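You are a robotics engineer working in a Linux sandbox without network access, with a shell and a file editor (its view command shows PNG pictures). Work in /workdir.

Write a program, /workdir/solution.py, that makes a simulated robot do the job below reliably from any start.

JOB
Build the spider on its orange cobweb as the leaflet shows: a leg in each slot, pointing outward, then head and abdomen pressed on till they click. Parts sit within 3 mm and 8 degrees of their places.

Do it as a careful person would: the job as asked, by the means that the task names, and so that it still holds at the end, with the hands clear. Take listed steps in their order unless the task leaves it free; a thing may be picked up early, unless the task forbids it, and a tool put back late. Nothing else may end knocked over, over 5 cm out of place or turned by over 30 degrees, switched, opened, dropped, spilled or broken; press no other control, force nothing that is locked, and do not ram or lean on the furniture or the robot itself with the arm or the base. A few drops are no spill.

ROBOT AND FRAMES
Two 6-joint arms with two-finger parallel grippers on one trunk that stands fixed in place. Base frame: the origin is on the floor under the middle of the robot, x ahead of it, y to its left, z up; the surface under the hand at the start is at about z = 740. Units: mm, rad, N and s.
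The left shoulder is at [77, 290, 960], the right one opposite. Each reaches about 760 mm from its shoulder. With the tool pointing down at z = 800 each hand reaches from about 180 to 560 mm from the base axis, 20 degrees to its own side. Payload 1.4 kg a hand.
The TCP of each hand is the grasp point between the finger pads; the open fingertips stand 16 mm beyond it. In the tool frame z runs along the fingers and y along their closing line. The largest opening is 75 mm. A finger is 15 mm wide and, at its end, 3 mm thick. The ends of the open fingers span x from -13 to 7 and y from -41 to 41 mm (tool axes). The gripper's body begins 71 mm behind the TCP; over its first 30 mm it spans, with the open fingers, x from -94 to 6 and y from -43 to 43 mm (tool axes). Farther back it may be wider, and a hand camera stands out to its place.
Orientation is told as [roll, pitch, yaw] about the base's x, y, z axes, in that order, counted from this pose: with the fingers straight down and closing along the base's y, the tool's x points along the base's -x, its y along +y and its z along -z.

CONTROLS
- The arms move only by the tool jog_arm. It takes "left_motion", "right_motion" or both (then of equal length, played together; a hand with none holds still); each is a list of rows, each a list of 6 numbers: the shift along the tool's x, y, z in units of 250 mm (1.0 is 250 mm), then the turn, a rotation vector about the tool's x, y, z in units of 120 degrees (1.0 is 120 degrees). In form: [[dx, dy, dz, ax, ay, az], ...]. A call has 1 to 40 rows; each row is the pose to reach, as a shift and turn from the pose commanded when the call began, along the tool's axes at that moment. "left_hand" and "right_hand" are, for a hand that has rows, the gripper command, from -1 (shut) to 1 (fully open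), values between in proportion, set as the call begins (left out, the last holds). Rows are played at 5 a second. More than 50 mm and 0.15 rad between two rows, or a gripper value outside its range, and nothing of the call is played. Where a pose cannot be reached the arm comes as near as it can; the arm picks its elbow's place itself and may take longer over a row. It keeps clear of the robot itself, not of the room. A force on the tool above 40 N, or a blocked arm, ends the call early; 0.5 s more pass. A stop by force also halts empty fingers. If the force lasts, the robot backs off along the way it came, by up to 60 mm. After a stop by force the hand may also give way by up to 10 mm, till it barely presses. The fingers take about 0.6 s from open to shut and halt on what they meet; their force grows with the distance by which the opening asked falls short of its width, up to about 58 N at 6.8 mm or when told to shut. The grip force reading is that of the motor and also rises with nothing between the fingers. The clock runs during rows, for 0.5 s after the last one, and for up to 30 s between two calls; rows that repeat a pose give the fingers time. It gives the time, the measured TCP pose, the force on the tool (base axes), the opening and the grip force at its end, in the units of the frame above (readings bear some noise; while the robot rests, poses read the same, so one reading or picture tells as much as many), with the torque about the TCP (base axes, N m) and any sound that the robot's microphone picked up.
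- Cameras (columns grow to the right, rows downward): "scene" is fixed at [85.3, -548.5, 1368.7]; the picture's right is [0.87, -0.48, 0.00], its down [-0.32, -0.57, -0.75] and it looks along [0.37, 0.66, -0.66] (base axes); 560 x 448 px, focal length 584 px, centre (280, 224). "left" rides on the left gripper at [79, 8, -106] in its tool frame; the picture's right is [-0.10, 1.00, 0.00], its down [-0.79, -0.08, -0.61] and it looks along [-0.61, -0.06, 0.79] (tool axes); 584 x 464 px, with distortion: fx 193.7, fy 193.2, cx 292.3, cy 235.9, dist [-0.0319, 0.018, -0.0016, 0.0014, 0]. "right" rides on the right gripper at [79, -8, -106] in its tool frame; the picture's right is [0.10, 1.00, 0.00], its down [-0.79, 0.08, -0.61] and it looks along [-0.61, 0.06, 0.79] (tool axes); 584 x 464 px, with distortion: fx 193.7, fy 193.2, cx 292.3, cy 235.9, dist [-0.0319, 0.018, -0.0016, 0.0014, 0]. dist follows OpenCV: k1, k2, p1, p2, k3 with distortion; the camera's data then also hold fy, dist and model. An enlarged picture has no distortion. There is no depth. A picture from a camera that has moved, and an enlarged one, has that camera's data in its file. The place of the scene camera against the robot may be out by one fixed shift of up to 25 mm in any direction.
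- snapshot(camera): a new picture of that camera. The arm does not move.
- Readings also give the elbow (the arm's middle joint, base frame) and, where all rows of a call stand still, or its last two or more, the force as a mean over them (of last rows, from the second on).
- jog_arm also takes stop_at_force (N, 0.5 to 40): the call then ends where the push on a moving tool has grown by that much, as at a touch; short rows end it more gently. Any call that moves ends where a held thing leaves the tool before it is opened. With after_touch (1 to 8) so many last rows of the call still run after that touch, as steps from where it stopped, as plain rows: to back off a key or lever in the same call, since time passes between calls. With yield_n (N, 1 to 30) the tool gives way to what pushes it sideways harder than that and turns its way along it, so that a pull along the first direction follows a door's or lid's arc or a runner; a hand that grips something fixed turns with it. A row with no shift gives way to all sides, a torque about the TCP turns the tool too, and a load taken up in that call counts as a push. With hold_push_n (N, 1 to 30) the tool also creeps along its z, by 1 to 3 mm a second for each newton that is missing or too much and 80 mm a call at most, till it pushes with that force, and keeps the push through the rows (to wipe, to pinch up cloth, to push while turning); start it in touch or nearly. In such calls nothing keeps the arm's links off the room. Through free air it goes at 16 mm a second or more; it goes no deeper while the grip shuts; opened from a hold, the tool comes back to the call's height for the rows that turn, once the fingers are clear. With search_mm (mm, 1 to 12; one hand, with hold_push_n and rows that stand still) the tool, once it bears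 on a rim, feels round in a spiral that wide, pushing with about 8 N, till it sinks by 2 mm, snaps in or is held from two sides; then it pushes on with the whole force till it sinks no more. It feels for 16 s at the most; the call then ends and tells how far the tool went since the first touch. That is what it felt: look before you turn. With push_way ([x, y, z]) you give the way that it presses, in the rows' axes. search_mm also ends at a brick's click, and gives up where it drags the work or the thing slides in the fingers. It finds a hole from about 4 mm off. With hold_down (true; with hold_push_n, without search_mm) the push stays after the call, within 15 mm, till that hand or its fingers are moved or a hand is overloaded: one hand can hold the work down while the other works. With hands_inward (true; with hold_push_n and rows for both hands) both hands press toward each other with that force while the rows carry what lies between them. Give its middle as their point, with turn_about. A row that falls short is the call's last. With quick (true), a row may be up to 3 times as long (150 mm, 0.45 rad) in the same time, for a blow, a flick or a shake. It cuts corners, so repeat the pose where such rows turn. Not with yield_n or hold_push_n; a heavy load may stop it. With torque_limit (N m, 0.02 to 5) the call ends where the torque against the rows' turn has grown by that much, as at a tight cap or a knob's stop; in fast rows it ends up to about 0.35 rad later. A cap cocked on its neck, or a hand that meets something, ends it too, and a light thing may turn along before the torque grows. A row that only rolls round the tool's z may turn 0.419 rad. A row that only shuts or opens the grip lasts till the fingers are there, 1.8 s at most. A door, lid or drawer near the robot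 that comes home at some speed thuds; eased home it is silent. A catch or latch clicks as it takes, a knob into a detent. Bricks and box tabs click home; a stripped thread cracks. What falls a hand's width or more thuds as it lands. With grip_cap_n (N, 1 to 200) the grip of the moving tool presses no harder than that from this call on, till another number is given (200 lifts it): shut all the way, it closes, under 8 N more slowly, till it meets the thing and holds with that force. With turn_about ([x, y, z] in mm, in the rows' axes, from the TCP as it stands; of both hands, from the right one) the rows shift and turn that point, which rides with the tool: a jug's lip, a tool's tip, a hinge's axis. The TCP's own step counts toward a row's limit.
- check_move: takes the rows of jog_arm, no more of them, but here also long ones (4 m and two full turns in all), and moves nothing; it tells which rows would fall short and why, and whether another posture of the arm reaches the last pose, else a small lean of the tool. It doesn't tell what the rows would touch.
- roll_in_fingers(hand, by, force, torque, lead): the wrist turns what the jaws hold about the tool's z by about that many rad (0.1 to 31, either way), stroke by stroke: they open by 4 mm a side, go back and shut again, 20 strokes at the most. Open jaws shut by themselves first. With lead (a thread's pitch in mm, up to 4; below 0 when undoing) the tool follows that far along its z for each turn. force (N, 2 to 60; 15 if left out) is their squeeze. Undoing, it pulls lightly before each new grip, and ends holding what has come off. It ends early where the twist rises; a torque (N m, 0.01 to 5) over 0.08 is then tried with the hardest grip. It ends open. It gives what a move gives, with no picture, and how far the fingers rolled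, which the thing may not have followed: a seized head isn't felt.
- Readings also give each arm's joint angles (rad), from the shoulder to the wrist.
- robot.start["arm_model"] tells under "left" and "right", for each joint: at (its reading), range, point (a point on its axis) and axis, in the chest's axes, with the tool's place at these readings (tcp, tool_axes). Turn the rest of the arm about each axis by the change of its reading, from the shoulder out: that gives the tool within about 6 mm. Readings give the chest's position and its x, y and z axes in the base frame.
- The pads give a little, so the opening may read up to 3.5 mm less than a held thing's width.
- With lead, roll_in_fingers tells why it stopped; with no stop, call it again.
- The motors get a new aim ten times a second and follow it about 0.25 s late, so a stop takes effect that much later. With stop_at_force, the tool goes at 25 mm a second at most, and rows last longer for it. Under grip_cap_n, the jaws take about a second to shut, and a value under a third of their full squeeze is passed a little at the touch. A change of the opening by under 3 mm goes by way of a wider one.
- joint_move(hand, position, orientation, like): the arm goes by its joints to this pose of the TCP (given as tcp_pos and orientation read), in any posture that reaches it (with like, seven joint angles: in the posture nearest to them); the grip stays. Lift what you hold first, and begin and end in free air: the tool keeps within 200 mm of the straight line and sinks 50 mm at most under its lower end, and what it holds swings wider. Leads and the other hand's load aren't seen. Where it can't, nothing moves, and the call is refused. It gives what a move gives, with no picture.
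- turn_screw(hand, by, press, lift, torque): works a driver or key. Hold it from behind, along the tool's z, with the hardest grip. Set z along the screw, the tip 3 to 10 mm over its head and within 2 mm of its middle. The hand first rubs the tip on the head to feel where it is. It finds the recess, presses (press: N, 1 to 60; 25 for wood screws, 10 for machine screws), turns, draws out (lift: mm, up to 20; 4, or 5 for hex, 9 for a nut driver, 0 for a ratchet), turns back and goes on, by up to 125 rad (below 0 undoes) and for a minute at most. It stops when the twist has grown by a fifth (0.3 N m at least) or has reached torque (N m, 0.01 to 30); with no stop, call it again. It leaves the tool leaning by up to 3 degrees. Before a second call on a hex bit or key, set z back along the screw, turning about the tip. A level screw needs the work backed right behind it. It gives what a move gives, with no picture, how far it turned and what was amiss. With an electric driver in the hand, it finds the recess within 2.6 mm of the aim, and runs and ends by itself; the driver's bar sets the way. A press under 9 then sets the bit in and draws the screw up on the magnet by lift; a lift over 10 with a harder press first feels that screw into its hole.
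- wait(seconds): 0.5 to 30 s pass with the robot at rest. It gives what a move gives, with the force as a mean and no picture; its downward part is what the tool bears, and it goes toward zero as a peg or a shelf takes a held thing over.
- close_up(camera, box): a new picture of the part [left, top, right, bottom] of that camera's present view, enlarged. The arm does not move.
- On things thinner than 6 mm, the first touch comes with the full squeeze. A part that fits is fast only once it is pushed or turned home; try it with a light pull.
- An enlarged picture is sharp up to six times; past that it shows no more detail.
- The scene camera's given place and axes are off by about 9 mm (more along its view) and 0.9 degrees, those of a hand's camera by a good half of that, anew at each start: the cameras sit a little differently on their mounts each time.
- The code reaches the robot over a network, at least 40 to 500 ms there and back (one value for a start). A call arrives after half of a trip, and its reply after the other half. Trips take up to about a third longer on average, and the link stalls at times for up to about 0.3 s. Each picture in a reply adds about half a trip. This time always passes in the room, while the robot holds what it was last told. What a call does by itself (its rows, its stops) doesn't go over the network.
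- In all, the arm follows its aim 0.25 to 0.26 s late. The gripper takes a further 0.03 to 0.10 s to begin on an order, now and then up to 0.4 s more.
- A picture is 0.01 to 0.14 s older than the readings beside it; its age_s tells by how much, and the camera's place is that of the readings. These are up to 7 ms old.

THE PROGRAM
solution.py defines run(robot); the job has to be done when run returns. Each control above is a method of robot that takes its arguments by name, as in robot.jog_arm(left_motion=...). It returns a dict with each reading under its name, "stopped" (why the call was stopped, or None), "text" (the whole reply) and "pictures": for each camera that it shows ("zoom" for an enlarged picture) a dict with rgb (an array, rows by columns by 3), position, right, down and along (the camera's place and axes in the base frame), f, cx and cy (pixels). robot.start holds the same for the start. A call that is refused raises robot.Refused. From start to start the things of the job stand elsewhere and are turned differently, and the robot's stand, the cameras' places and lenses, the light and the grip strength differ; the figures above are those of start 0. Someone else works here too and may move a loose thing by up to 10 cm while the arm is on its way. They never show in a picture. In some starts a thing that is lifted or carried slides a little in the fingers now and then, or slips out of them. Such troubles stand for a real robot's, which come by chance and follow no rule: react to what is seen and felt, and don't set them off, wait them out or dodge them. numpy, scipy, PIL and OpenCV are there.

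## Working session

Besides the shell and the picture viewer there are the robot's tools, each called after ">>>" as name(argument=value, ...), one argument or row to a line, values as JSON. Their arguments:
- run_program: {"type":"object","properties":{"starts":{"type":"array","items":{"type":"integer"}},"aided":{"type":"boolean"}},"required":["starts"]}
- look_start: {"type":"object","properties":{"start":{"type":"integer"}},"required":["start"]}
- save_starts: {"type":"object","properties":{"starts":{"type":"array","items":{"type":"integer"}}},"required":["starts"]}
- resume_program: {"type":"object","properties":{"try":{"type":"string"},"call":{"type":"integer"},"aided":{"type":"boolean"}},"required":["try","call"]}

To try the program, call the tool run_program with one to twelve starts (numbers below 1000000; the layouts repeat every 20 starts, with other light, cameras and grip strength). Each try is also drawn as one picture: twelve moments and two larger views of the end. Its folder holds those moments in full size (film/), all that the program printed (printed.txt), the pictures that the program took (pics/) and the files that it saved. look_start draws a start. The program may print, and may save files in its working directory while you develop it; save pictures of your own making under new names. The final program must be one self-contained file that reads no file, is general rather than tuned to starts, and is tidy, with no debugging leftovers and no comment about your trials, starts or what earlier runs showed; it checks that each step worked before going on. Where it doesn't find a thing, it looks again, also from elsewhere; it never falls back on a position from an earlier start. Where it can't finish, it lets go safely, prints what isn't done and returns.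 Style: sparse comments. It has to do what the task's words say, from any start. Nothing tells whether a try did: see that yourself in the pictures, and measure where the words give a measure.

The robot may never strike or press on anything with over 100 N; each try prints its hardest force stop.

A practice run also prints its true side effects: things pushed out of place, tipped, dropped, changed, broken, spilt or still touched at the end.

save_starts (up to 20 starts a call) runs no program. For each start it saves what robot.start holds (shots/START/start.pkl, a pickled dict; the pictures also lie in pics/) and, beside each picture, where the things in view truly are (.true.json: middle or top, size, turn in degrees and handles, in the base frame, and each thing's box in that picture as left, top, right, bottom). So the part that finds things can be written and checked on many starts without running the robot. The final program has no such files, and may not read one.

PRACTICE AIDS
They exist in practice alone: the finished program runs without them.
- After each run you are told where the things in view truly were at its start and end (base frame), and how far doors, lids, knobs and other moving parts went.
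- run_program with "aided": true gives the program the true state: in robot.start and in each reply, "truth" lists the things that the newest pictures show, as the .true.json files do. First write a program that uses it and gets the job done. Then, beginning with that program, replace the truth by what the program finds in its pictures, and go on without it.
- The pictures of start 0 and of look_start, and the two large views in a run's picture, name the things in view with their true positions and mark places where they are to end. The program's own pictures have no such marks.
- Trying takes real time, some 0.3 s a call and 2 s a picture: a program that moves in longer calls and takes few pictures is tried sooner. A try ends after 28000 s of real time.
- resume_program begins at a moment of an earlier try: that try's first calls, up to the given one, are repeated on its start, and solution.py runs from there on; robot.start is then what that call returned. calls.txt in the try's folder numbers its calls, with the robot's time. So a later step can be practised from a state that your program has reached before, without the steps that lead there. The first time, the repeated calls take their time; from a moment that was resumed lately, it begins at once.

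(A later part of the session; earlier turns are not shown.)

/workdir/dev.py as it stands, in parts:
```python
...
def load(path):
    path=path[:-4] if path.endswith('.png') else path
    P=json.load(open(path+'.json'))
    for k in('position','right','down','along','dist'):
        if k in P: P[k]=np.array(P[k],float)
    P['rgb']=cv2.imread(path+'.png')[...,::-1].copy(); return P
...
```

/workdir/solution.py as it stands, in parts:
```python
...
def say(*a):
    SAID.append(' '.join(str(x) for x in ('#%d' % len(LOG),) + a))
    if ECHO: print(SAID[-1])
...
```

```bash
cd /workdir; for s in 108 110 114 116 105 107; do echo "== $s"; tac runs/046_start$s/said.txt | awk '{print} /CARRY web/{exit}' | tac | sed -E 's/([0-9]\.[0-9]{2})[0-9]+/\1/g; s/ +/ /g' | cut -c1-130; done; grep -B7 -A4 "TROUBLE" runs/046_start105/said.txt | cut -c1-130
python3 - <<'E'
import pickle
for s in (108,116):
    st,L=pickle.load(open(f'/workdir/runs/046_start{s}/log.pkl','rb'))
    for k,(c,a,o) in list(enumerate(L))[-22:]:
        if c=='jog_arm':
            h='left' if 'left_motion' in a else 'right'
            print(s,k,h,len(a[h+'_motion']),o[h+'_contact_force'],o[h+'_width'],o.get('heard'))
E
```

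```text
== 108
#266 CARRY web left (440.5 19.3 0.0 y-88.9 t0.0) (549.8 23.4 0.0 y-0.2 t0.0) 30
#269 web 0.96 210 [-1.43 2.16 -1.12 0.02 -0.08 0.2 ]
#272 web 0.82 160 [ 1.17 -0.7 -0.55 -0.03 -0.03 -0.05]
#274 set down (547.6 24.6 0.1 y-0.7 t0.3) 4.0 45.8
#278 web 0.96 196 [ 0.44 -0.11 1.21 -0.02 -0.11 -0.11]
#279 web 0.92 164 [ 0.01 0.05 0.21 0.01 -0.01 -0.02]
#279 CHECK 0.72 [-0.17 0.42 1.17 1.03 0.55 1.44]
#283 abdomen side [134.18 10.04 20.97 18.36 17.59 13.53 10.05 19.69 16.15 13.84 14.23 15.41]
== 110
#272 CARRY web right (448.4 -10.5 0.0 y73.4 t0.0) (507.9 -8.7 0.0 y14.9 t0.0) 20
#275 web 0.96 240 [-1.3 0.67 -3.32 0.25 0.14 0.06]
#278 web 0.90 186 [ 0.65 0.38 0.24 -0.1 0.01 0.07]
#280 set down (505.3 -8.9 -1.1 y15.2 t0.5) 5.2 45.7
#284 web 0.95 233 [-1.26 -0.33 -0.03 0.05 -0.08 0.15]
#285 web 0.95 209 [ 0.1 0.07 -0.15 0.03 -0.05 0.01]
#285 CHECK 0.67 [-0.09 0.21 1.57 0.91 1.17 -1.13]
#289 abdomen side [ 9. 134.44 7.95 19.02 18.79 17.06 13.95 4. 10. 23. 18.35 15.21]
== 114
#270 CARRY web right (429.1 22.7 0.0 y-89.8 t0.0) (487.4 45.1 0.0 y-89.5 t0.0) 30
#274 web 0.96 199 [-0.11 2.99 0.6 0.28 0.14 -0.31]
#277 web 0.86 165 [-0.11 -0.57 -0.08 -0.09 0.07 -0.07]
#279 set down (485.7 43.5 -0.3 y-89.5 t0.9) 3.6 45.7
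#283 web 0.92 183 [-0.78 1.34 1.22 0.27 0.13 0.06]
#284 web 0.90 153 [-0.16 0.14 0.17 0.09 0.09 0.03]
#284 CHECK 0.71 [ 0.38 0.22 1.74 -1.07 -1.04 1.65]
#288 abdomen side [ 22. 33.75 19.58 4.71 19.5 13. 11. 21.78 15.22 107.48 8.22 12.53]
== 116
#275 CARRY web left (398.1 6.5 0.0 y-38.2 t0.0) (522.3 16.5 0.0 y6.9 t0.0) 20
#279 web 0.92 218 [-0.08 -0.05 -0.53 -0.02 0.06 0.14]
#282 web 0.92 174 [ 0.4 -0.14 -0.39 -0.1 0.03 0.05]
#284 set down (519.5 16.3 -0.2 y6.2 t0.7) 4.0 45.4
#288 web 0.90 217 [ 0.88 0.46 0.56 0.06 -0.3 -0.02]
#289 web 0.90 192 [ 0.27 0.13 -0.01 0.04 -0.17 -0.01]
#289 CHECK 0.55 [ 0.56 0.48 0.79 1.68 0.48 -0.06]
#293 abdomen side [139.67 11.59 19.78 18.17 13.54 13. 4. 13.35 23.3 11.1 14. 10.73]
== 105
#266 CARRY web left (347.8 54.0 0.0 y71.3 t0.0) (421.7 71.3 0.0 y85.5 t0.0) 30
#270 web 0.94 209 [ 3.4 -0.99 -0.67 -0.17 0.01 0.39]
#273 web 0.80 155 [-1.33 -1.7 -0.16 -0.07 -0. 0.01]
#275 set down (420.0 72.1 -1.0 y85.2 t0.3) 5.0 45.3
#279 web 0.88 200 [-0.34 0.6 -0.27 -0.07 -0.05 -0.27]
#280 web 0.85 161 [ 0.02 -0.08 -0.23 -0.06 -0.02 0.01]
#280 CHECK 0.64 [0.35 0.21 1.47 0.15 0.19 0.42]
#284 abdomen side [ 21.42 23.73 17.6 158. 14.94 16.74 10.81 9.8 17. 11. 9. 12. ]
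== 107
#249 CARRY web right (461.6 -7.5 0.0 y75.7 t0.0) (516.7 -32.7 0.0 y90.7 t0.0) 20
#253 web 0.97 234 [ 1.36 1.02 -2.65 -0.01 -0.14 -0.08]
#256 web 0.86 166 [-0.38 0.9 0.15 -0.12 -0.01 -0.06]
#258 set down (515.6 -32.6 -2.2 y90.6 t0.7) 3.7 45.5
#262 web 0.93 225 [ 2.35 -0.62 -0.79 -0.18 -0.22 0.33]
#263 web 0.95 198 [ 0.28 -0.21 -0.57 -0.13 -0.17 -0.01]
#263 CHECK 0.69 [0.41 0.3 0.93 1.42 0.97 0.35]
#267 abdomen side [ 20.95 23.21 17.85 136. 12.39 12.29 19.03 16.89 10. 9. 5. 17.59]
#19 rack0 0.79 386 [-6.46 -0.73  1.78  0.42 -0.67 -0.32]
#21 web 0.99 543 [-2.79 -0.37  2.32  0.16  0.33 -0.37]
#24 find head 0.84 143 (308.7 249.2 -2.0 y-30.3 t1.1)
#25 find abdomen 0.89 127 (307.2 -106.5 -2.3 y-33.9 t0.4)
#25 web(433.3 74.1 0.0 y85.5 t0.0) rack0(464.5 216.3 0.0 y88.4 t0.0) rack1(456.9 -67.3 0.0 y-91.6 t0.0) head(308.7 249.2 0.0 y-30.
#25 CARRY web left (433.3 74.1 0.0 y85.5 t0.0) (353.3 54.1 0.0 y70.5 t0.0) 0
#28 web 0.11 58 [-15.09 -29.97  -1.2   -1.3    2.67   1.25]
#28 TROUBLE the web is not where it was 
#32 CARRY web left (505.1 64.1 0.0 y86.9 t0.0) (355.1 54.1 0.0 y71.9 t0.0) 0
#35 web 0.99 534 [-2.45 -0.46  0.79 -0.01  0.33 -0.25]
#38 web 0.96 438 [ 0.18  0.14  0.03 -0.09 -0.    0.11]
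#41 set down (354.2 53.0 -0.3 y71.6 t0.5) 5.3 32.5
108 262 left 2 [-11.9, 7.1, -1.4] 48.5 None
108 263 left 4 [-2.2, 1.0, -1.2] 56.5 None
108 264 left 8 [6.0, -4.5, 0.0] 56.5 None
108 266 left 22 [6.6, -4.3, 0.7] 58.5 None
108 267 left 3 [0.4, -0.7, 2.6] 58.5 None
108 269 left 9 [0.0, 0.4, 2.0] 58.5 None
108 270 left 4 [-1.0, -0.1, 1.7] 45.8 None
108 272 left 22 [-9.4, 6.5, -2.1] 45.8 None
108 273 left 8 [1.8, -1.7, 4.0] 45.8 None
108 274 left 2 [4.7, -3.5, -1.6] 45.8 None
108 275 left 4 [4.9, -3.5, -1.3] 54.6 None
108 276 left 8 [0.7, 0.6, -2.8] 54.6 None
108 279 left 22 [0.6, 0.2, -2.7] 54.6 None
108 280 left 21 [-3.0, 2.3, -2.7] 54.6 None
108 283 left 21 [-2.2, -0.8, -0.5] 54.6 None
116 272 right 4 [-5.6, -6.5, -0.8] 56.2 None
116 273 right 8 [-5.1, -5.2, 0.0] 56.2 None
116 275 right 18 [-2.3, 1.5, -1.7] 56.2 None
116 276 left 19 [-3.0, 2.9, -1.0] 58.7 None
116 277 left 3 [0.7, -0.7, 1.7] 58.7 None
116 279 left 9 [1.0, -0.4, 1.7] 58.7 None
116 280 left 4 [-0.2, -0.5, 2.2] 45.4 None
116 282 left 18 [-7.8, 4.2, -2.9] 45.4 None
116 283 left 8 [-0.1, -0.5, 4.0] 45.4 None
116 284 left 2 [-5.8, 3.0, -1.7] 45.4 None
116 285 left 4 [-3.7, 2.5, -0.2] 54.6 None
116 286 left 8 [-0.4, 0.0, -2.0] 54.6 None
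116 289 left 23 [0.4, -0.4, -1.7] 54.6 None
116 290 left 21 [-2.2, 2.2, -2.9] 54.6 None
116 293 left 21 [0.2, -0.9, 2.0] 54.6 None
```

View /workdir/runs/046_start108/film.png

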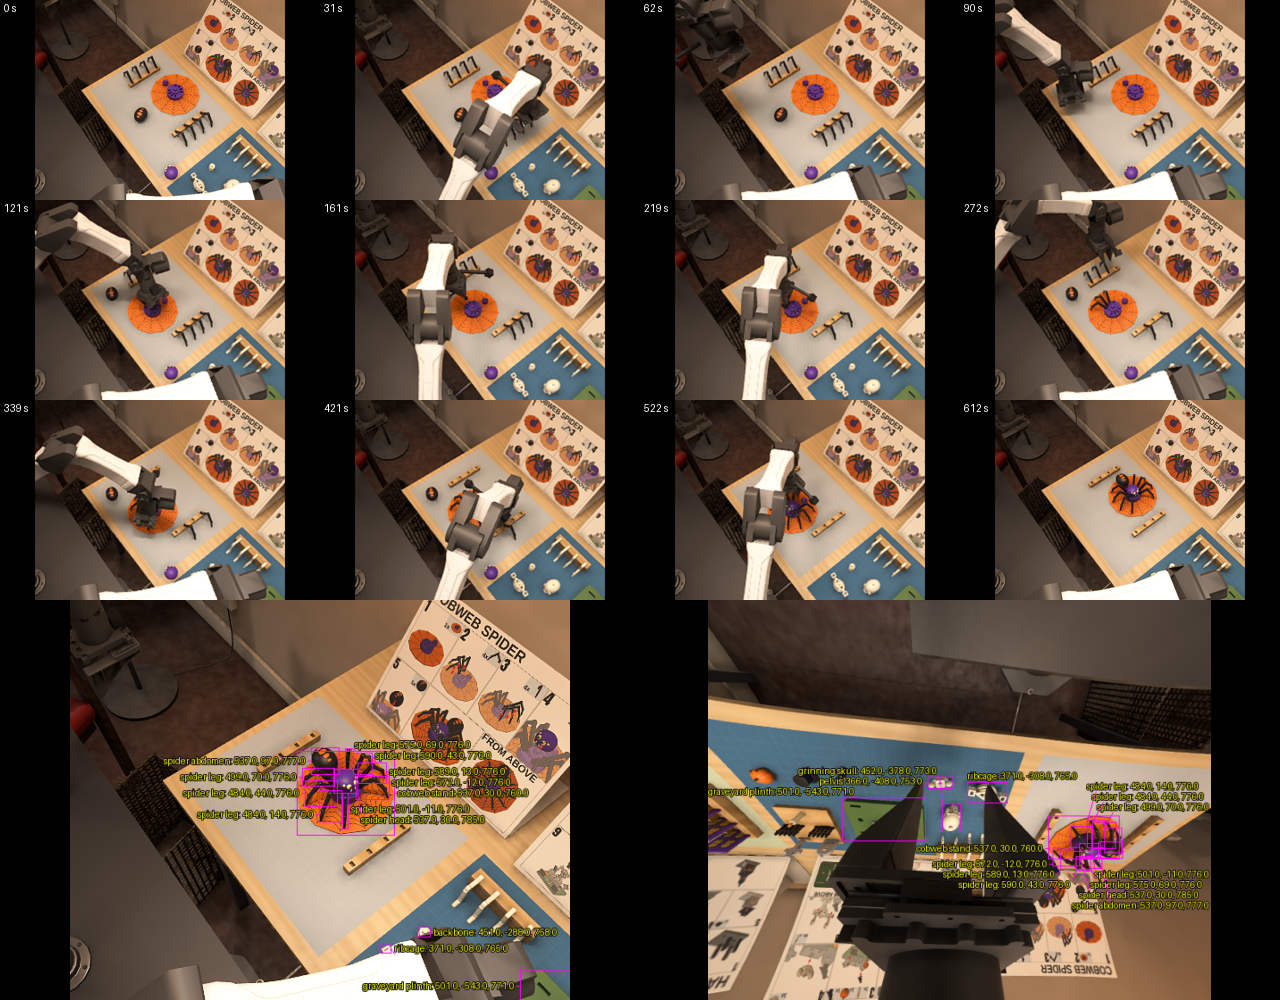

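```bash
cd /workdir && python3 final.py && cp solution.py final_v10.py && cp -r src src_v10 && grep -c "say(" solution.py; diff final_v9.py solution.py
```

```text
never read: ['_', 'layer', 'run']
undefined: []
unused in scan {'layer'}
unused in response {'scale'}
2243 lines; over 120: 0 max 120
0
529a530
> SEATS = {"head": pose(NECK * EZ), "abdomen": pose((0, POST_Y + 6, POST - 0.8))}
708a710,716
> def abdomen_side(view, T):
>     turns = [T @ flat(0, 0, k * 30 * DEG, 0) for k in range(12)]
>     hits = np.array([search(view, abdomen_model, S @ SEATS["abdomen"], spread(2, 2), 3).hits for S in turns])
>     best, second = np.argsort(-hits)[:2]
>     return turns[best] if hits[best] > max(40, 1.4 * hits[second]) else None
> 
> 
1178c1186
<         self.racked, self.fallen = {}, set()
---
>         self.racked, self.filled, self.fitted, self.fallen = {}, [], [], set()
1193c1201
<             T = post_side(near, r.T)
---
>             T = (abdomen_side if "abdomen" in self.fitted else post_side)(near, r.T)
1313d1320
< SEATS = {"head": pose(NECK * EZ), "abdomen": pose((0, POST_Y + 6, POST - 0.8))}
1358a1366,1370
> def part_way(A, B, shift, turn):
>     """The place on the table that has those shares of the shift and the turn from A to B."""
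>     return flat(*(A + shift * (B - A))[:2, 3], heading(A) + turn * heading(inv(A) @ B))
> 
> 
1384c1396
<         self.filled, self.fitted, self.area = [], [], None
---
>         self.area, self.origin = None, None
1424a1437,1447
>     def play(self, name):
>         """How much wider than the thing the fingers open: less where one goes between head and abdomen."""
>         return 12 if name == "web" and "abdomen" in self.fitted else 16
> 
>     def take_merit(self, name):
>         space = self.space(name, extra=[self.limbs_on(self.things["web"])])
>         return self.merit(name, self.things[name], space, self.play(name))
> 
>     def put_merit(self, name, goal, take):
>         return self.merit(name, goal, self.space(name), self.play(name) - 4, take)
> 
1473c1496
<         take = self.merit("web", web, self.space("web", *PARTS, extra=[self.legs_on(web)]), 16)
---
>         take = self.merit("web", web, self.space("web", *PARTS, extra=[self.limbs_on(web)]), 16)
1489,1490c1512,1536
<     def legs_on(self, web):
<         return np.vstack([apply(web @ LEG_SEATS[s], LEG_BULK) for s in self.filled] + [np.zeros((1, 3))])
---
>     def astray(self, web):
>         """How far the stand at web is from where it was found; up to 1 it counts as in place."""
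>         shift = inv(self.origin) @ web
>         return max(norm(shift[:2, 3]) / 35, abs(heading(shift)) / (20 * DEG))
> 
>     def way_back(self):
>         """A place just short of where it was found, or as near as the stand can be taken in one go."""
>         web, others, take = self.things["web"], self.space("web").tree, self.take_merit("web")
>         short = 1 - 12 / max(norm((self.origin - web)[:2, 3]), 12)
>         best, score = None, -np.inf
>         for shift, turn in itertools.product(np.linspace(1, 0.25, 7), repeat=2):
>             T = part_way(web, self.origin, shift * short, turn)
>             gaps, merit = others.query(self.lane(T))[0], self.put_merit("web", T, take).max()
>             value = min(merit, 0.5) - 0.2 * self.astray(T) - 0.2 * (self.astray(T) > 0.75)
>             if gaps.min() > min(108, gaps[0] - 1) and merit > 0.12 and value > score + 0.01:
>                 best, score = T, value
>         if best is None:
>             raise Trouble("found no way to put the stand back")
>         return best
> 
>     def limbs_on(self, web):
>         """Points of the legs and the abdomen, as far as they are on the stand."""
>         X = [apply(LEG_SEATS[s], LEG_BULK) for s in self.filled]
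>         X += [apply(SEATS["abdomen"], BULK["abdomen"])] * ("abdomen" in self.fitted)
>         return np.vstack([apply(web, V) for V in X] + [np.zeros((1, 3))])
1678c1724
<         arm.travel(T @ G, min(girth(name, G) + 16, 75))
---
>         arm.travel(T @ G, min(girth(name, G) + self.play(name), 75))
1699c1745,1746
<             arm.move(shifted(arm.aim, 7 * EZ), shifted(goal @ inv(held), 7 * EZ), step=10)
---
>             way = [part_way(arm.aim @ held, goal, t, t) @ inv(held) for t in (0.25, 0.5, 0.75, 1)]
>             arm.move(*[shifted(W, 7 * EZ) for W in [arm.aim] + way], step=10)
1719,1720c1766
<         take = self.merit(name, self.things[name], self.space(name, extra=[self.legs_on(self.things["web"])]), 16)
<         merit = self.merit(name, goal, self.space(name), 12, take)
---
>         merit = self.put_merit(name, goal, self.take_merit(name))
1727c1773
<         self.set_down(arm, name, held, goal, girth(name, G) + 12)
---
>         self.set_down(arm, name, held, goal, girth(name, G) + self.play(name) - 4)
1728a1775
>         return arm
1860c1907
<             known = [self.cloud(n) for n in self.things if n != "web"] + [self.legs_on(self.things["web"])]
---
>             known = [self.cloud(n) for n in self.things if n != "web"] + [self.limbs_on(self.things["web"])]
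2014a2062,2063
>             if self.origin is None:
>                 self.origin = self.things["web"]
2017a2067,2077
>     def displaced(self):
>         return self.origin is not None and ("web" not in self.things or self.astray(self.things["web"]) > 1)
> 
>     def put_back(self):
>         """Returns the stand to where it was found."""
>         self.survey(["web"])
>         if self.displaced():
>             arm = self.carry("web", self.way_back())
>             if "head" in self.fitted:
>                 self.check_fitted(arm, "head")
> 
2080a2141,2143
>         self.check_fitted(arm, name)
> 
>     def check_fitted(self, arm, name):
2167a2231,2233
>         for _ in range(4):
>             if self.displaced() and not self.hold:
>                 self.attempt(self.put_back)
2175c2241
<     undone = builder.undone()
---
>     undone = builder.undone() + ["putting the stand back"] * builder.displaced()
```

>>> run_program(
  starts=[125,126,127,128,129,130,131,132,133,134,135,136],
)

```text
start 125: the program ran to its end; ended at 585 s after 286 calls; force stops 0; side effects: none; picture: runs/047_start125/film.png
truly, at the start (base frame, mm): cobweb stand middle [423.0, 80.0, 760.0], turned 87.0 degrees; spider leg middle [388.0, 254.0, 772.0], turned 90.0 degrees; spider leg middle [430.0, 254.0, 772.0], turned 90.0 degrees; spider leg middle [472.0, 254.0, 772.0], turned 90.0 degrees; spider leg middle [514.0, 254.0, 772.0], turned 90.0 degrees; spider leg middle [388.0, -90.0, 772.0], turned -90.0 degrees; spider leg middle [430.0, -90.0, 772.0], turned -90.0 degrees; spider leg middle [472.0, -90.0, 772.0], turned -90.0 degrees; spider leg middle [514.0, -90.0, 772.0], turned -90.0 degrees; spider head middle [293.0, 250.0, 753.0], turned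 -29.0 degrees; spider abdomen middle [301.0, -103.0, 761.0], turned -32.0 degrees; pelvis middle [316.0, -358.0, 753.0], turned -80.0 degrees; grinning skull middle [402.0, -328.0, 773.0], turned -105.0 degrees; ribcage middle [321.0, -258.0, 765.0], turned -98.0 degrees; graveyard plinth middle [451.0, -493.0, 771.0], turned -90.0 degrees; backbone middle [401.0, -238.0, 758.0], turned -70.0 degrees
truly, at the end (base frame, mm): cobweb stand middle [410.0, 78.0, 760.0], turned 86.0 degrees; spider leg middle [401.0, 132.0, 776.0], turned 100.0 degrees; spider leg middle [454.0, 110.0, 776.0], turned 37.0 degrees; spider leg middle [368.0, 43.0, 776.0], turned -140.0 degrees; spider leg middle [424.0, 25.0, 776.0], turned -76.0 degrees; spider leg middle [393.0, 26.0, 776.0], turned -108.0 degrees; spider leg middle [431.0, 129.0, 776.0], turned 68.0 degrees; spider leg middle [450.0, 40.0, 776.0], turned -43.0 degrees; spider leg middle [374.0, 119.0, 776.0], turned 132.0 degrees; spider head middle [410.0, 78.0, 785.0], turned 87.0 degrees; spider abdomen middle [343.0, 83.0, 777.0], turned 86.0 degrees; pelvis middle [316.0, -358.0, 753.0], turned -80.0 degrees; ribcage middle [321.0, -258.0, 765.0], turned -98.0 degrees; grinning skull middle [402.0, -328.0, 773.0], turned -105.0 degrees; backbone middle [401.0, -238.0, 758.0], turned -70.0 degrees; graveyard plinth middle [451.0, -493.0, 771.0], turned -90.0 degrees
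Setback: the abdomen is not where it was
The spider is built.

start 126: the program ran to its end; ended at 535 s after 291 calls; force stops 0; side effects: none; picture: runs/047_start126/film.png
truly, at the start (base frame, mm): cobweb stand middle [502.0, -20.0, 760.0], turned -87.0 degrees; spider leg middle [438.0, 154.0, 772.0], turned 90.0 degrees; spider leg middle [480.0, 154.0, 772.0], turned 90.0 degrees; spider leg middle [522.0, 154.0, 772.0], turned 90.0 degrees; spider leg middle [564.0, 154.0, 772.0], turned 90.0 degrees; spider leg middle [438.0, -190.0, 772.0], turned -90.0 degrees; spider leg middle [480.0, -190.0, 772.0], turned -90.0 degrees; spider leg middle [522.0, -190.0, 772.0], turned -90.0 degrees; spider leg middle [564.0, -190.0, 772.0], turned -90.0 degrees; spider head middle [336.0, -21.0, 753.0], turned -61.0 degrees; spider abdomen middle [357.0, 156.0, 761.0], turned -131.0 degrees; pelvis middle [366.0, -458.0, 753.0], turned -80.0 degrees; ribcage middle [371.0, -358.0, 765.0], turned -98.0 degrees; grinning skull middle [452.0, -428.0, 773.0], turned -105.0 degrees; backbone middle [451.0, -338.0, 758.0], turned -70.0 degrees; graveyard plinth middle [501.0, -593.0, 771.0], turned -90.0 degrees
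truly, at the end (base frame, mm): cobweb stand middle [487.0, -16.0, 760.0], turned -86.0 degrees; spider leg middle [524.0, 25.0, 776.0], turned 48.0 degrees; spider leg middle [448.0, -53.0, 776.0], turned -136.0 degrees; spider leg middle [474.0, -69.0, 776.0], turned -104.0 degrees; spider leg middle [497.0, 39.0, 776.0], turned 79.0 degrees; spider leg middle [443.0, 17.0, 776.0], turned 144.0 degrees; spider leg middle [467.0, 36.0, 776.0], turned 112.0 degrees; spider leg middle [529.0, -51.0, 776.0], turned -40.0 degrees; spider leg middle [504.0, -68.0, 776.0], turned -73.0 degrees; spider head middle [487.0, -15.0, 785.0], turned -85.0 degrees; spider abdomen middle [554.0, -11.0, 777.0], turned -86.0 degrees; ribcage middle [371.0, -358.0, 765.0], turned -98.0 degrees; pelvis middle [366.0, -458.0, 753.0], turned -80.0 degrees; grinning skull middle [452.0, -428.0, 773.0], turned -105.0 degrees; backbone middle [451.0, -338.0, 758.0], turned -70.0 degrees; leg bone middle [564.0, -369.0, 767.0], turned 180.0 degrees
Setback: the head is not where it was
The spider is built.

start 127: the program ran to its end; ended at 480 s after 268 calls; force stops 0; side effects: none; picture: runs/047_start127/film.png
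truly, at the start (base frame, mm): cobweb stand middle [525.0, -34.0, 760.0], turned 91.0 degrees; spider leg middle [438.0, 154.0, 772.0], turned 90.0 degrees; spider leg middle [480.0, 154.0, 772.0], turned 90.0 degrees; spider leg middle [522.0, 154.0, 772.0], turned 90.0 degrees; spider leg middle [564.0, 154.0, 772.0], turned 90.0 degrees; spider leg middle [438.0, -190.0, 772.0], turned -90.0 degrees; spider leg middle [480.0, -190.0, 772.0], turned -90.0 degrees; spider leg middle [522.0, -190.0, 772.0], turned -90.0 degrees; spider leg middle [564.0, -190.0, 772.0], turned -90.0 degrees; spider head middle [315.0, 35.0, 753.0], turned 124.0 degrees; spider abdomen middle [329.0, -79.0, 761.0], turned -38.0 degrees; pelvis middle [366.0, -458.0, 753.0], turned -80.0 degrees; ribcage middle [371.0, -358.0, 765.0], turned -98.0 degrees; grinning skull middle [452.0, -428.0, 773.0], turned -105.0 degrees; backbone middle [451.0, -338.0, 758.0], turned -70.0 degrees; graveyard plinth middle [501.0, -593.0, 771.0], turned -90.0 degrees
truly, at the end (base frame, mm): cobweb stand middle [515.0, -31.0, 760.0], turned 91.0 degrees; spider leg middle [530.0, 22.0, 776.0], turned 74.0 degrees; spider leg middle [503.0, -84.0, 776.0], turned -102.0 degrees; spider leg middle [556.0, 6.0, 776.0], turned 41.0 degrees; spider leg middle [476.0, -70.0, 776.0], turned -135.0 degrees; spider leg middle [557.0, -65.0, 776.0], turned -39.0 degrees; spider leg middle [475.0, 6.0, 776.0], turned 137.0 degrees; spider leg middle [500.0, 22.0, 776.0], turned 106.0 degrees; spider leg middle [533.0, -83.0, 776.0], turned -71.0 degrees; spider head middle [515.0, -31.0, 785.0], turned 92.0 degrees; spider abdomen middle [448.0, -32.0, 777.0], turned 92.0 degrees; ribcage middle [371.0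, -358.0, 765.0], turned -98.0 degrees; pelvis middle [366.0, -458.0, 753.0], turned -80.0 degrees; grinning skull middle [452.0, -428.0, 773.0], turned -105.0 degrees; backbone middle [451.0, -338.0, 758.0], turned -70.0 degrees; leg bone middle [564.0, -369.0, 767.0], turned 180.0 degrees
The spider is built.

start 128: the program ran to its end; ended at 586 s after 298 calls; force stops 0; side effects: none; picture: runs/047_start128/film.png
truly, at the start (base frame, mm): cobweb stand middle [550.0, 30.0, 760.0], turned 1.0 degrees; spider leg middle [438.0, 204.0, 772.0], turned 90.0 degrees; spider leg middle [480.0, 204.0, 772.0], turned 90.0 degrees; spider leg middle [522.0, 204.0, 772.0], turned 90.0 degrees; spider leg middle [564.0, 204.0, 772.0], turned 90.0 degrees; spider leg middle [438.0, -140.0, 772.0], turned -90.0 degrees; spider leg middle [480.0, -140.0, 772.0], turned -90.0 degrees; spider leg middle [522.0, -140.0, 772.0], turned -90.0 degrees; spider leg middle [564.0, -140.0, 772.0], turned -90.0 degrees; spider head middle [330.0, -214.0, 753.0], turned 174.0 degrees; spider abdomen middle [378.0, 30.0, 761.0], turned 116.0 degrees; pelvis middle [366.0, -408.0, 753.0], turned -80.0 degrees; ribcage middle [371.0, -308.0, 765.0], turned -98.0 degrees; grinning skull middle [452.0, -378.0, 773.0], turned -105.0 degrees; backbone middle [451.0, -288.0, 758.0], turned -70.0 degrees; graveyard plinth middle [501.0, -543.0, 771.0], turned -90.0 degrees
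truly, at the end (base frame, mm): cobweb stand middle [534.0, 32.0, 760.0], turned 0.0 degrees; spider leg middle [586.0, 15.0, 776.0], turned -18.0 degrees; spider leg middle [570.0, -10.0, 776.0], turned -49.0 degrees; spider leg middle [496.0, 71.0, 776.0], turned 134.0 degrees; spider leg middle [481.0, 45.0, 776.0], turned 166.0 degrees; spider leg middle [499.0, -11.0, 776.0], turned -129.0 degrees; spider leg middle [572.0, 71.0, 776.0], turned 46.0 degrees; spider leg middle [482.0, 15.0, 776.0], turned -163.0 degrees; spider leg middle [588.0, 45.0, 776.0], turned 14.0 degrees; spider head middle [534.0, 32.0, 785.0], turned 0.0 degrees; spider abdomen middle [534.0, 99.0, 777.0], turned 0.0 degrees; pelvis middle [366.0, -408.0, 753.0], turned -80.0 degrees; ribcage middle [371.0, -308.0, 765.0], turned -98.0 degrees; grinning skull middle [452.0, -378.0, 773.0], turned -105.0 degrees; backbone middle [451.0, -288.0, 758.0], turned -70.0 degrees; graveyard plinth middle [501.0, -543.0, 771.0], turned -90.0 degrees
Setback: the abdomen is not where it was
The spider is built.

start 129: the program ran to its end; ended at 553 s after 306 calls; force stops 0; side effects: none; picture: runs/047_start129/film.png
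truly, at the start (base frame, mm): cobweb stand middle [490.0, -26.0, 760.0], turned -86.0 degrees; spider leg middle [438.0, 154.0, 772.0], turned 90.0 degrees; spider leg middle [480.0, 154.0, 772.0], turned 90.0 degrees; spider leg middle [522.0, 154.0, 772.0], turned 90.0 degrees; spider leg middle [564.0, 154.0, 772.0], turned 90.0 degrees; spider leg middle [438.0, -190.0, 772.0], turned -90.0 degrees; spider leg middle [480.0, -190.0, 772.0], turned -90.0 degrees; spider leg middle [522.0, -190.0, 772.0], turned -90.0 degrees; spider leg middle [564.0, -190.0, 772.0], turned -90.0 degrees; spider head middle [332.0, 80.0, 753.0], turned -114.0 degrees; spider abdomen middle [320.0, -13.0, 761.0], turned -134.0 degrees; pelvis middle [366.0, -458.0, 753.0], turned -80.0 degrees; ribcage middle [371.0, -358.0, 765.0], turned -98.0 degrees; grinning skull middle [452.0, -428.0, 773.0], turned -105.0 degrees; graveyard plinth middle [501.0, -593.0, 771.0], turned -90.0 degrees; arm bone middle [565.0, -445.0, 768.0], turned 180.0 degrees
truly, at the end (base frame, mm): cobweb stand middle [476.0, -24.0, 760.0], turned -87.0 degrees; spider leg middle [514.0, 17.0, 776.0], turned 47.0 degrees; spider leg middle [437.0, -61.0, 776.0], turned -136.0 degrees; spider leg middle [463.0, -77.0, 776.0], turned -104.0 degrees; spider leg middle [487.0, 30.0, 776.0], turned 79.0 degrees; spider leg middle [457.0, 28.0, 776.0], turned 111.0 degrees; spider leg middle [493.0, -76.0, 776.0], turned -73.0 degrees; spider leg middle [518.0, -59.0, 776.0], turned -40.0 degrees; spider leg middle [432.0, 9.0, 776.0], turned 144.0 degrees; spider head middle [477.0, -24.0, 785.0], turned -87.0 degrees; spider abdomen middle [543.0, -20.0, 777.0], turned -87.0 degrees; ribcage middle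 [371.0, -358.0, 765.0], turned -98.0 degrees; pelvis middle [366.0, -458.0, 753.0], turned -80.0 degrees; grinning skull middle [452.0, -428.0, 773.0], turned -105.0 degrees; backbone middle [451.0, -338.0, 758.0], turned -70.0 degrees; leg bone middle [564.0, -369.0, 767.0], turned 180.0 degrees
Setback: the head is not where it was
The spider is built.

start 130: the program ran to its end; ended at 539 s after 289 calls; force stops 0; side effects: none; picture: runs/047_start130/film.png
truly, at the start (base frame, mm): cobweb stand middle [527.0, -19.0, 760.0], turned 13.0 degrees; spider leg middle [438.0, 154.0, 772.0], turned 90.0 degrees; spider leg middle [480.0, 154.0, 772.0], turned 90.0 degrees; spider leg middle [522.0, 154.0, 772.0], turned 90.0 degrees; spider leg middle [564.0, 154.0, 772.0], turned 90.0 degrees; spider leg middle [438.0, -190.0, 772.0], turned -90.0 degrees; spider leg middle [480.0, -190.0, 772.0], turned -90.0 degrees; spider leg middle [522.0, -190.0, 772.0], turned -90.0 degrees; spider leg middle [564.0, -190.0, 772.0], turned -90.0 degrees; spider head middle [350.0, -29.0, 753.0], turned -42.0 degrees; spider abdomen middle [348.0, -205.0, 761.0], turned 21.0 degrees; pelvis middle [366.0, -458.0, 753.0], turned -80.0 degrees; grinning skull middle [452.0, -428.0, 773.0], turned -105.0 degrees; ribcage middle [371.0, -358.0, 765.0], turned -98.0 degrees; graveyard plinth middle [501.0, -593.0, 771.0], turned -90.0 degrees; backbone middle [451.0, -338.0, 758.0], turned -70.0 degrees
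truly, at the end (base frame, mm): cobweb stand middle [513.0, -17.0, 760.0], turned 13.0 degrees; spider leg middle [568.0, -21.0, 776.0], turned -4.0 degrees; spider leg middle [467.0, 12.0, 776.0], turned 147.0 degrees; spider leg middle [466.0, -46.0, 776.0], turned -148.0 degrees; spider leg middle [458.0, -16.0, 776.0], turned 179.0 degrees; spider leg middle [562.0, 8.0, 776.0], turned 27.0 degrees; spider leg middle [557.0, -50.0, 776.0], turned -36.0 degrees; spider leg middle [541.0, 30.0, 776.0], turned 59.0 degrees; spider leg middle [488.0, -66.0, 776.0], turned -117.0 degrees; spider head middle [513.0, -17.0, 785.0], turned 13.0 degrees; spider abdomen middle [498.0, 48.0, 777.0], turned 13.0 degrees; ribcage middle [371.0, -358.0, 765.0], turned -98.0 degrees; pelvis middle [366.0, -458.0, 753.0], turned -80.0 degrees; grinning skull middle [452.0, -428.0, 773.0], turned -105.0 degrees; backbone middle [451.0, -338.0, 758.0], turned -70.0 degrees; leg bone middle [564.0, -369.0, 767.0], turned 180.0 degrees
The spider is built.

start 131: the program ran to its end; ended at 665 s after 303 calls; force stops 0; side effects: none; picture: runs/047_start131/film.png
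truly, at the start (base frame, mm): cobweb stand middle [490.0, 49.0, 760.0], turned -92.0 degrees; spider leg middle [438.0, 204.0, 772.0], turned 90.0 degrees; spider leg middle [480.0, 204.0, 772.0], turned 90.0 degrees; spider leg middle [522.0, 204.0, 772.0], turned 90.0 degrees; spider leg middle [564.0, 204.0, 772.0], turned 90.0 degrees; spider leg middle [438.0, -140.0, 772.0], turned -90.0 degrees; spider leg middle [480.0, -140.0, 772.0], turned -90.0 degrees; spider leg middle [522.0, -140.0, 772.0], turned -90.0 degrees; spider leg middle [564.0, -140.0, 772.0], turned -90.0 degrees; spider head middle [332.0, 225.0, 753.0], turned 127.0 degrees; spider abdomen middle [313.0, -113.0, 761.0], turned -118.0 degrees; pelvis middle [366.0, -408.0, 753.0], turned -80.0 degrees; ribcage middle [371.0, -308.0, 765.0], turned -98.0 degrees; grinning skull middle [452.0, -378.0, 773.0], turned -105.0 degrees; backbone middle [451.0, -288.0, 758.0], turned -70.0 degrees; graveyard plinth middle [501.0, -543.0, 771.0], turned -90.0 degrees
truly, at the end (base frame, mm): cobweb stand middle [481.0, 37.0, 760.0], turned -92.0 degrees; spider leg middle [462.0, -15.0, 776.0], turned -110.0 degrees; spider leg middle [438.0, 3.0, 776.0], turned -142.0 degrees; spider leg middle [521.0, 73.0, 776.0], turned 41.0 degrees; spider leg middle [496.0, 89.0, 776.0], turned 74.0 degrees; spider leg middle [519.0, -2.0, 776.0], turned -45.0 degrees; spider leg middle [440.0, 74.0, 776.0], turned 138.0 degrees; spider leg middle [466.0, 90.0, 776.0], turned 106.0 degrees; spider leg middle [492.0, -17.0, 776.0], turned -78.0 degrees; spider head middle [481.0, 37.0, 785.0], turned -92.0 degrees; spider abdomen middle [548.0, 34.0, 777.0], turned -92.0 degrees; pelvis middle [366.0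, -408.0, 753.0], turned -80.0 degrees; ribcage middle [371.0, -308.0, 765.0], turned -98.0 degrees; grinning skull middle [452.0, -378.0, 773.0], turned -105.0 degrees; backbone middle [451.0, -288.0, 758.0], turned -70.0 degrees; graveyard plinth middle [501.0, -543.0, 771.0], turned -90.0 degrees
The spider is built.

start 132: the program ran to its end; ended at 456 s after 246 calls; force stops 0; side effects: none; picture: runs/047_start132/film.png
truly, at the start (base frame, mm): cobweb stand middle [370.0, 23.0, 760.0], turned -91.0 degrees; spider leg middle [288.0, 204.0, 772.0], turned 90.0 degrees; spider leg middle [330.0, 204.0, 772.0], turned 90.0 degrees; spider leg middle [372.0, 204.0, 772.0], turned 90.0 degrees; spider leg middle [414.0, 204.0, 772.0], turned 90.0 degrees; spider leg middle [288.0, -140.0, 772.0], turned -90.0 degrees; spider leg middle [330.0, -140.0, 772.0], turned -90.0 degrees; spider leg middle [372.0, -140.0, 772.0], turned -90.0 degrees; spider leg middle [414.0, -140.0, 772.0], turned -90.0 degrees; spider head middle [481.0, 189.0, 753.0], turned -124.0 degrees; spider abdomen middle [498.0, -206.0, 761.0], turned -17.0 degrees; leg bone middle [414.0, -281.0, 767.0], turned 180.0 degrees; backbone middle [301.0, -288.0, 758.0], turned -70.0 degrees; ribcage middle [221.0, -308.0, 765.0], turned -98.0 degrees; leg bone middle [414.0, -319.0, 767.0], turned -180.0 degrees; grinning skull middle [302.0, -378.0, 773.0], turned -105.0 degrees
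truly, at the end (base frame, mm): cobweb stand middle [373.0, 25.0, 760.0], turned -91.0 degrees; spider leg middle [412.0, -14.0, 776.0], turned -45.0 degrees; spider leg middle [385.0, -28.0, 776.0], turned -77.0 degrees; spider leg middle [355.0, -27.0, 776.0], turned -109.0 degrees; spider leg middle [330.0, -9.0, 776.0], turned -142.0 degrees; spider leg middle [387.0, 78.0, 776.0], turned 75.0 degrees; spider leg middle [413.0, 63.0, 776.0], turned 43.0 degrees; spider leg middle [332.0, 61.0, 776.0], turned 139.0 degrees; spider leg middle [357.0, 77.0, 776.0], turned 106.0 degrees; spider head middle [373.0, 25.0, 785.0], turned -92.0 degrees; spider abdomen middle [440.0, 24.0, 777.0], turned -90.0 degrees; grinning skull middle [302.0, -378.0, 773.0], turned -105.0 degrees; ribcage middle [221.0, -308.0, 765.0], turned -98.0 degrees; pelvis middle [216.0, -408.0, 753.0], turned -80.0 degrees; backbone middle [301.0, -288.0, 758.0], turned -70.0 degrees; leg bone middle [414.0, -319.0, 767.0], turned -180.0 degrees
Setback: the abdomen is not where it was
The spider is built.

start 133: the program ran to its end; ended at 531 s after 297 calls; force stops 0; side effects: none; picture: runs/047_start133/film.png
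truly, at the start (base frame, mm): cobweb stand middle [481.0, -24.0, 760.0], turned -97.0 degrees; spider leg middle [438.0, 154.0, 772.0], turned 90.0 degrees; spider leg middle [480.0, 154.0, 772.0], turned 90.0 degrees; spider leg middle [522.0, 154.0, 772.0], turned 90.0 degrees; spider leg middle [564.0, 154.0, 772.0], turned 90.0 degrees; spider leg middle [438.0, -190.0, 772.0], turned -90.0 degrees; spider leg middle [480.0, -190.0, 772.0], turned -90.0 degrees; spider leg middle [522.0, -190.0, 772.0], turned -90.0 degrees; spider leg middle [564.0, -190.0, 772.0], turned -90.0 degrees; spider head middle [316.0, 47.0, 753.0], turned 72.0 degrees; spider abdomen middle [366.0, -187.0, 761.0], turned -110.0 degrees; pelvis middle [366.0, -458.0, 753.0], turned -80.0 degrees; ribcage middle [371.0, -358.0, 765.0], turned -98.0 degrees; grinning skull middle [452.0, -428.0, 773.0], turned -105.0 degrees; backbone middle [451.0, -338.0, 758.0], turned -70.0 degrees; graveyard plinth middle [501.0, -593.0, 771.0], turned -90.0 degrees
truly, at the end (base frame, mm): cobweb stand middle [467.0, -22.0, 760.0], turned -97.0 degrees; spider leg middle [421.0, -51.0, 776.0], turned -147.0 degrees; spider leg middle [444.0, -72.0, 776.0], turned -115.0 degrees; spider leg middle [511.0, 11.0, 776.0], turned 37.0 degrees; spider leg middle [487.0, 29.0, 776.0], turned 69.0 degrees; spider leg middle [430.0, 18.0, 776.0], turned 133.0 degrees; spider leg middle [457.0, 32.0, 776.0], turned 101.0 degrees; spider leg middle [502.0, -64.0, 776.0], turned -51.0 degrees; spider leg middle [474.0, -76.0, 776.0], turned -83.0 degrees; spider head middle [467.0, -22.0, 785.0], turned -97.0 degrees; spider abdomen middle [534.0, -30.0, 777.0], turned -97.0 degrees; ribcage middle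 [371.0, -358.0, 765.0], turned -98.0 degrees; pelvis middle [366.0, -458.0, 753.0], turned -80.0 degrees; grinning skull middle [452.0, -428.0, 773.0], turned -105.0 degrees; backbone middle [451.0, -338.0, 758.0], turned -70.0 degrees; leg bone middle [564.0, -369.0, 767.0], turned 180.0 degrees
Setback: the grip on the web reads 0 mm
The spider is built.

start 134: the program ran to its end; ended at 562 s after 292 calls; force stops 0; side effects: none; picture: runs/047_start134/film.png
truly, at the start (base frame, mm): cobweb stand middle [501.0, 50.0, 760.0], turned -89.0 degrees; spider leg middle [438.0, 204.0, 772.0], turned 90.0 degrees; spider leg middle [480.0, 204.0, 772.0], turned 90.0 degrees; spider leg middle [522.0, 204.0, 772.0], turned 90.0 degrees; spider leg middle [564.0, 204.0, 772.0], turned 90.0 degrees; spider leg middle [438.0, -140.0, 772.0], turned -90.0 degrees; spider leg middle [480.0, -140.0, 772.0], turned -90.0 degrees; spider leg middle [522.0, -140.0, 772.0], turned -90.0 degrees; spider leg middle [564.0, -140.0, 772.0], turned -90.0 degrees; spider head middle [363.0, 136.0, 753.0], turned -90.0 degrees; spider abdomen middle [319.0, -60.0, 761.0], turned -101.0 degrees; pelvis middle [366.0, -408.0, 753.0], turned -80.0 degrees; ribcage middle [371.0, -308.0, 765.0], turned -98.0 degrees; grinning skull middle [452.0, -378.0, 773.0], turned -105.0 degrees; backbone middle [451.0, -288.0, 758.0], turned -70.0 degrees; graveyard plinth middle [501.0, -543.0, 771.0], turned -90.0 degrees
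truly, at the end (base frame, mm): cobweb stand middle [487.0, 44.0, 760.0], turned -89.0 degrees; spider leg middle [471.0, -8.0, 776.0], turned -106.0 degrees; spider leg middle [446.0, 8.0, 776.0], turned -138.0 degrees; spider leg middle [525.0, 83.0, 776.0], turned 45.0 degrees; spider leg middle [499.0, 98.0, 776.0], turned 77.0 degrees; spider leg middle [501.0, -9.0, 776.0], turned -74.0 degrees; spider leg middle [527.0, 7.0, 776.0], turned -43.0 degrees; spider leg middle [468.0, 96.0, 776.0], turned 109.0 degrees; spider leg middle [444.0, 78.0, 776.0], turned 141.0 degrees; spider head middle [487.0, 44.0, 785.0], turned -88.0 degrees; spider abdomen middle [554.0, 46.0, 777.0], turned -89.0 degrees; pelvis middle [366.0, -408.0, 753.0], turned -80.0 degrees; ribcage middle [371.0, -308.0, 765.0], turned -98.0 degrees; grinning skull middle [452.0, -378.0, 773.0], turned -105.0 degrees; backbone middle [451.0, -288.0, 758.0], turned -70.0 degrees; graveyard plinth middle [501.0, -543.0, 771.0], turned -90.0 degrees
Setback: the abdomen is not where it was
The spider is built.

start 135: the program ran to its end; ended at 545 s after 288 calls; force stops 0; side effects: none; picture: runs/047_start135/film.png
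truly, at the start (base frame, mm): cobweb stand middle [476.0, -7.0, 760.0], turned -87.0 degrees; spider leg middle [438.0, 154.0, 772.0], turned 90.0 degrees; spider leg middle [480.0, 154.0, 772.0], turned 90.0 degrees; spider leg middle [522.0, 154.0, 772.0], turned 90.0 degrees; spider leg middle [564.0, 154.0, 772.0], turned 90.0 degrees; spider leg middle [438.0, -190.0, 772.0], turned -90.0 degrees; spider leg middle [480.0, -190.0, 772.0], turned -90.0 degrees; spider leg middle [522.0, -190.0, 772.0], turned -90.0 degrees; spider leg middle [564.0, -190.0, 772.0], turned -90.0 degrees; spider head middle [291.0, 86.0, 753.0], turned 9.0 degrees; spider abdomen middle [318.0, -40.0, 761.0], turned 169.0 degrees; pelvis middle [366.0, -458.0, 753.0], turned -80.0 degrees; ribcage middle [371.0, -358.0, 765.0], turned -98.0 degrees; grinning skull middle [452.0, -428.0, 773.0], turned -105.0 degrees; backbone middle [451.0, -338.0, 758.0], turned -70.0 degrees; graveyard plinth middle [501.0, -593.0, 771.0], turned -90.0 degrees
truly, at the end (base frame, mm): cobweb stand middle [445.0, -7.0, 760.0], turned -88.0 degrees; spider leg middle [457.0, 47.0, 776.0], turned 78.0 degrees; spider leg middle [405.0, -44.0, 776.0], turned -137.0 degrees; spider leg middle [431.0, -60.0, 776.0], turned -105.0 degrees; spider leg middle [483.0, 33.0, 776.0], turned 46.0 degrees; spider leg middle [427.0, 45.0, 776.0], turned 109.0 degrees; spider leg middle [461.0, -59.0, 776.0], turned -73.0 degrees; spider leg middle [486.0, -43.0, 776.0], turned -42.0 degrees; spider leg middle [402.0, 27.0, 776.0], turned 141.0 degrees; spider head middle [445.0, -7.0, 785.0], turned -88.0 degrees; spider abdomen middle [512.0, -4.0, 777.0], turned -88.0 degrees; ribcage middle [371.0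, -358.0, 765.0], turned -98.0 degrees; pelvis middle [366.0, -458.0, 753.0], turned -80.0 degrees; grinning skull middle [452.0, -428.0, 773.0], turned -105.0 degrees; backbone middle [451.0, -338.0, 758.0], turned -70.0 degrees; leg bone middle [564.0, -369.0, 767.0], turned 180.0 degrees
The spider is built.

start 136: the program ran to its end; ended at 547 s after 311 calls; force stops 0; side effects: none; picture: runs/047_start136/film.png
truly, at the start (base frame, mm): cobweb stand middle [526.0, 36.0, 760.0], turned 10.0 degrees; spider leg middle [388.0, 204.0, 772.0], turned 90.0 degrees; spider leg middle [430.0, 204.0, 772.0], turned 90.0 degrees; spider leg middle [472.0, 204.0, 772.0], turned 90.0 degrees; spider leg middle [514.0, 204.0, 772.0], turned 90.0 degrees; spider leg middle [388.0, -140.0, 772.0], turned -90.0 degrees; spider leg middle [430.0, -140.0, 772.0], turned -90.0 degrees; spider leg middle [472.0, -140.0, 772.0], turned -90.0 degrees; spider leg middle [514.0, -140.0, 772.0], turned -90.0 degrees; spider head middle [342.0, 85.0, 753.0], turned 58.0 degrees; spider abdomen middle [283.0, -119.0, 761.0], turned 1.0 degrees; pelvis middle [316.0, -408.0, 753.0], turned -80.0 degrees; grinning skull middle [402.0, -378.0, 773.0], turned -105.0 degrees; ribcage middle [321.0, -308.0, 765.0], turned -98.0 degrees; backbone middle [401.0, -288.0, 758.0], turned -70.0 degrees; graveyard plinth middle [451.0, -543.0, 771.0], turned -90.0 degrees
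truly, at the end (base frame, mm): cobweb stand middle [513.0, 38.0, 760.0], turned 10.0 degrees; spider leg middle [544.0, 83.0, 776.0], turned 55.0 degrees; spider leg middle [464.0, 13.0, 776.0], turned -153.0 degrees; spider leg middle [563.0, 60.0, 776.0], turned 23.0 degrees; spider leg middle [485.0, -9.0, 776.0], turned -121.0 degrees; spider leg middle [459.0, 42.0, 776.0], turned 175.0 degrees; spider leg middle [555.0, 3.0, 776.0], turned -41.0 degrees; spider leg middle [567.0, 30.0, 776.0], turned -8.0 degrees; spider leg middle [469.0, 71.0, 776.0], turned 143.0 degrees; spider head middle [513.0, 38.0, 785.0], turned 9.0 degrees; spider abdomen middle [502.0, 104.0, 777.0], turned 9.0 degrees; ribcage middle [321.0, -308.0, 765.0], turned -98.0 degrees; pelvis middle [316.0, -408.0, 753.0], turned -80.0 degrees; grinning skull middle [402.0, -378.0, 773.0], turned -105.0 degrees; backbone middle [401.0, -288.0, 758.0], turned -70.0 degrees; leg bone middle [514.0, -319.0, 767.0], turned 180.0 degrees
Setback: the grip on the web reads 0 mm
The spider is built.
```

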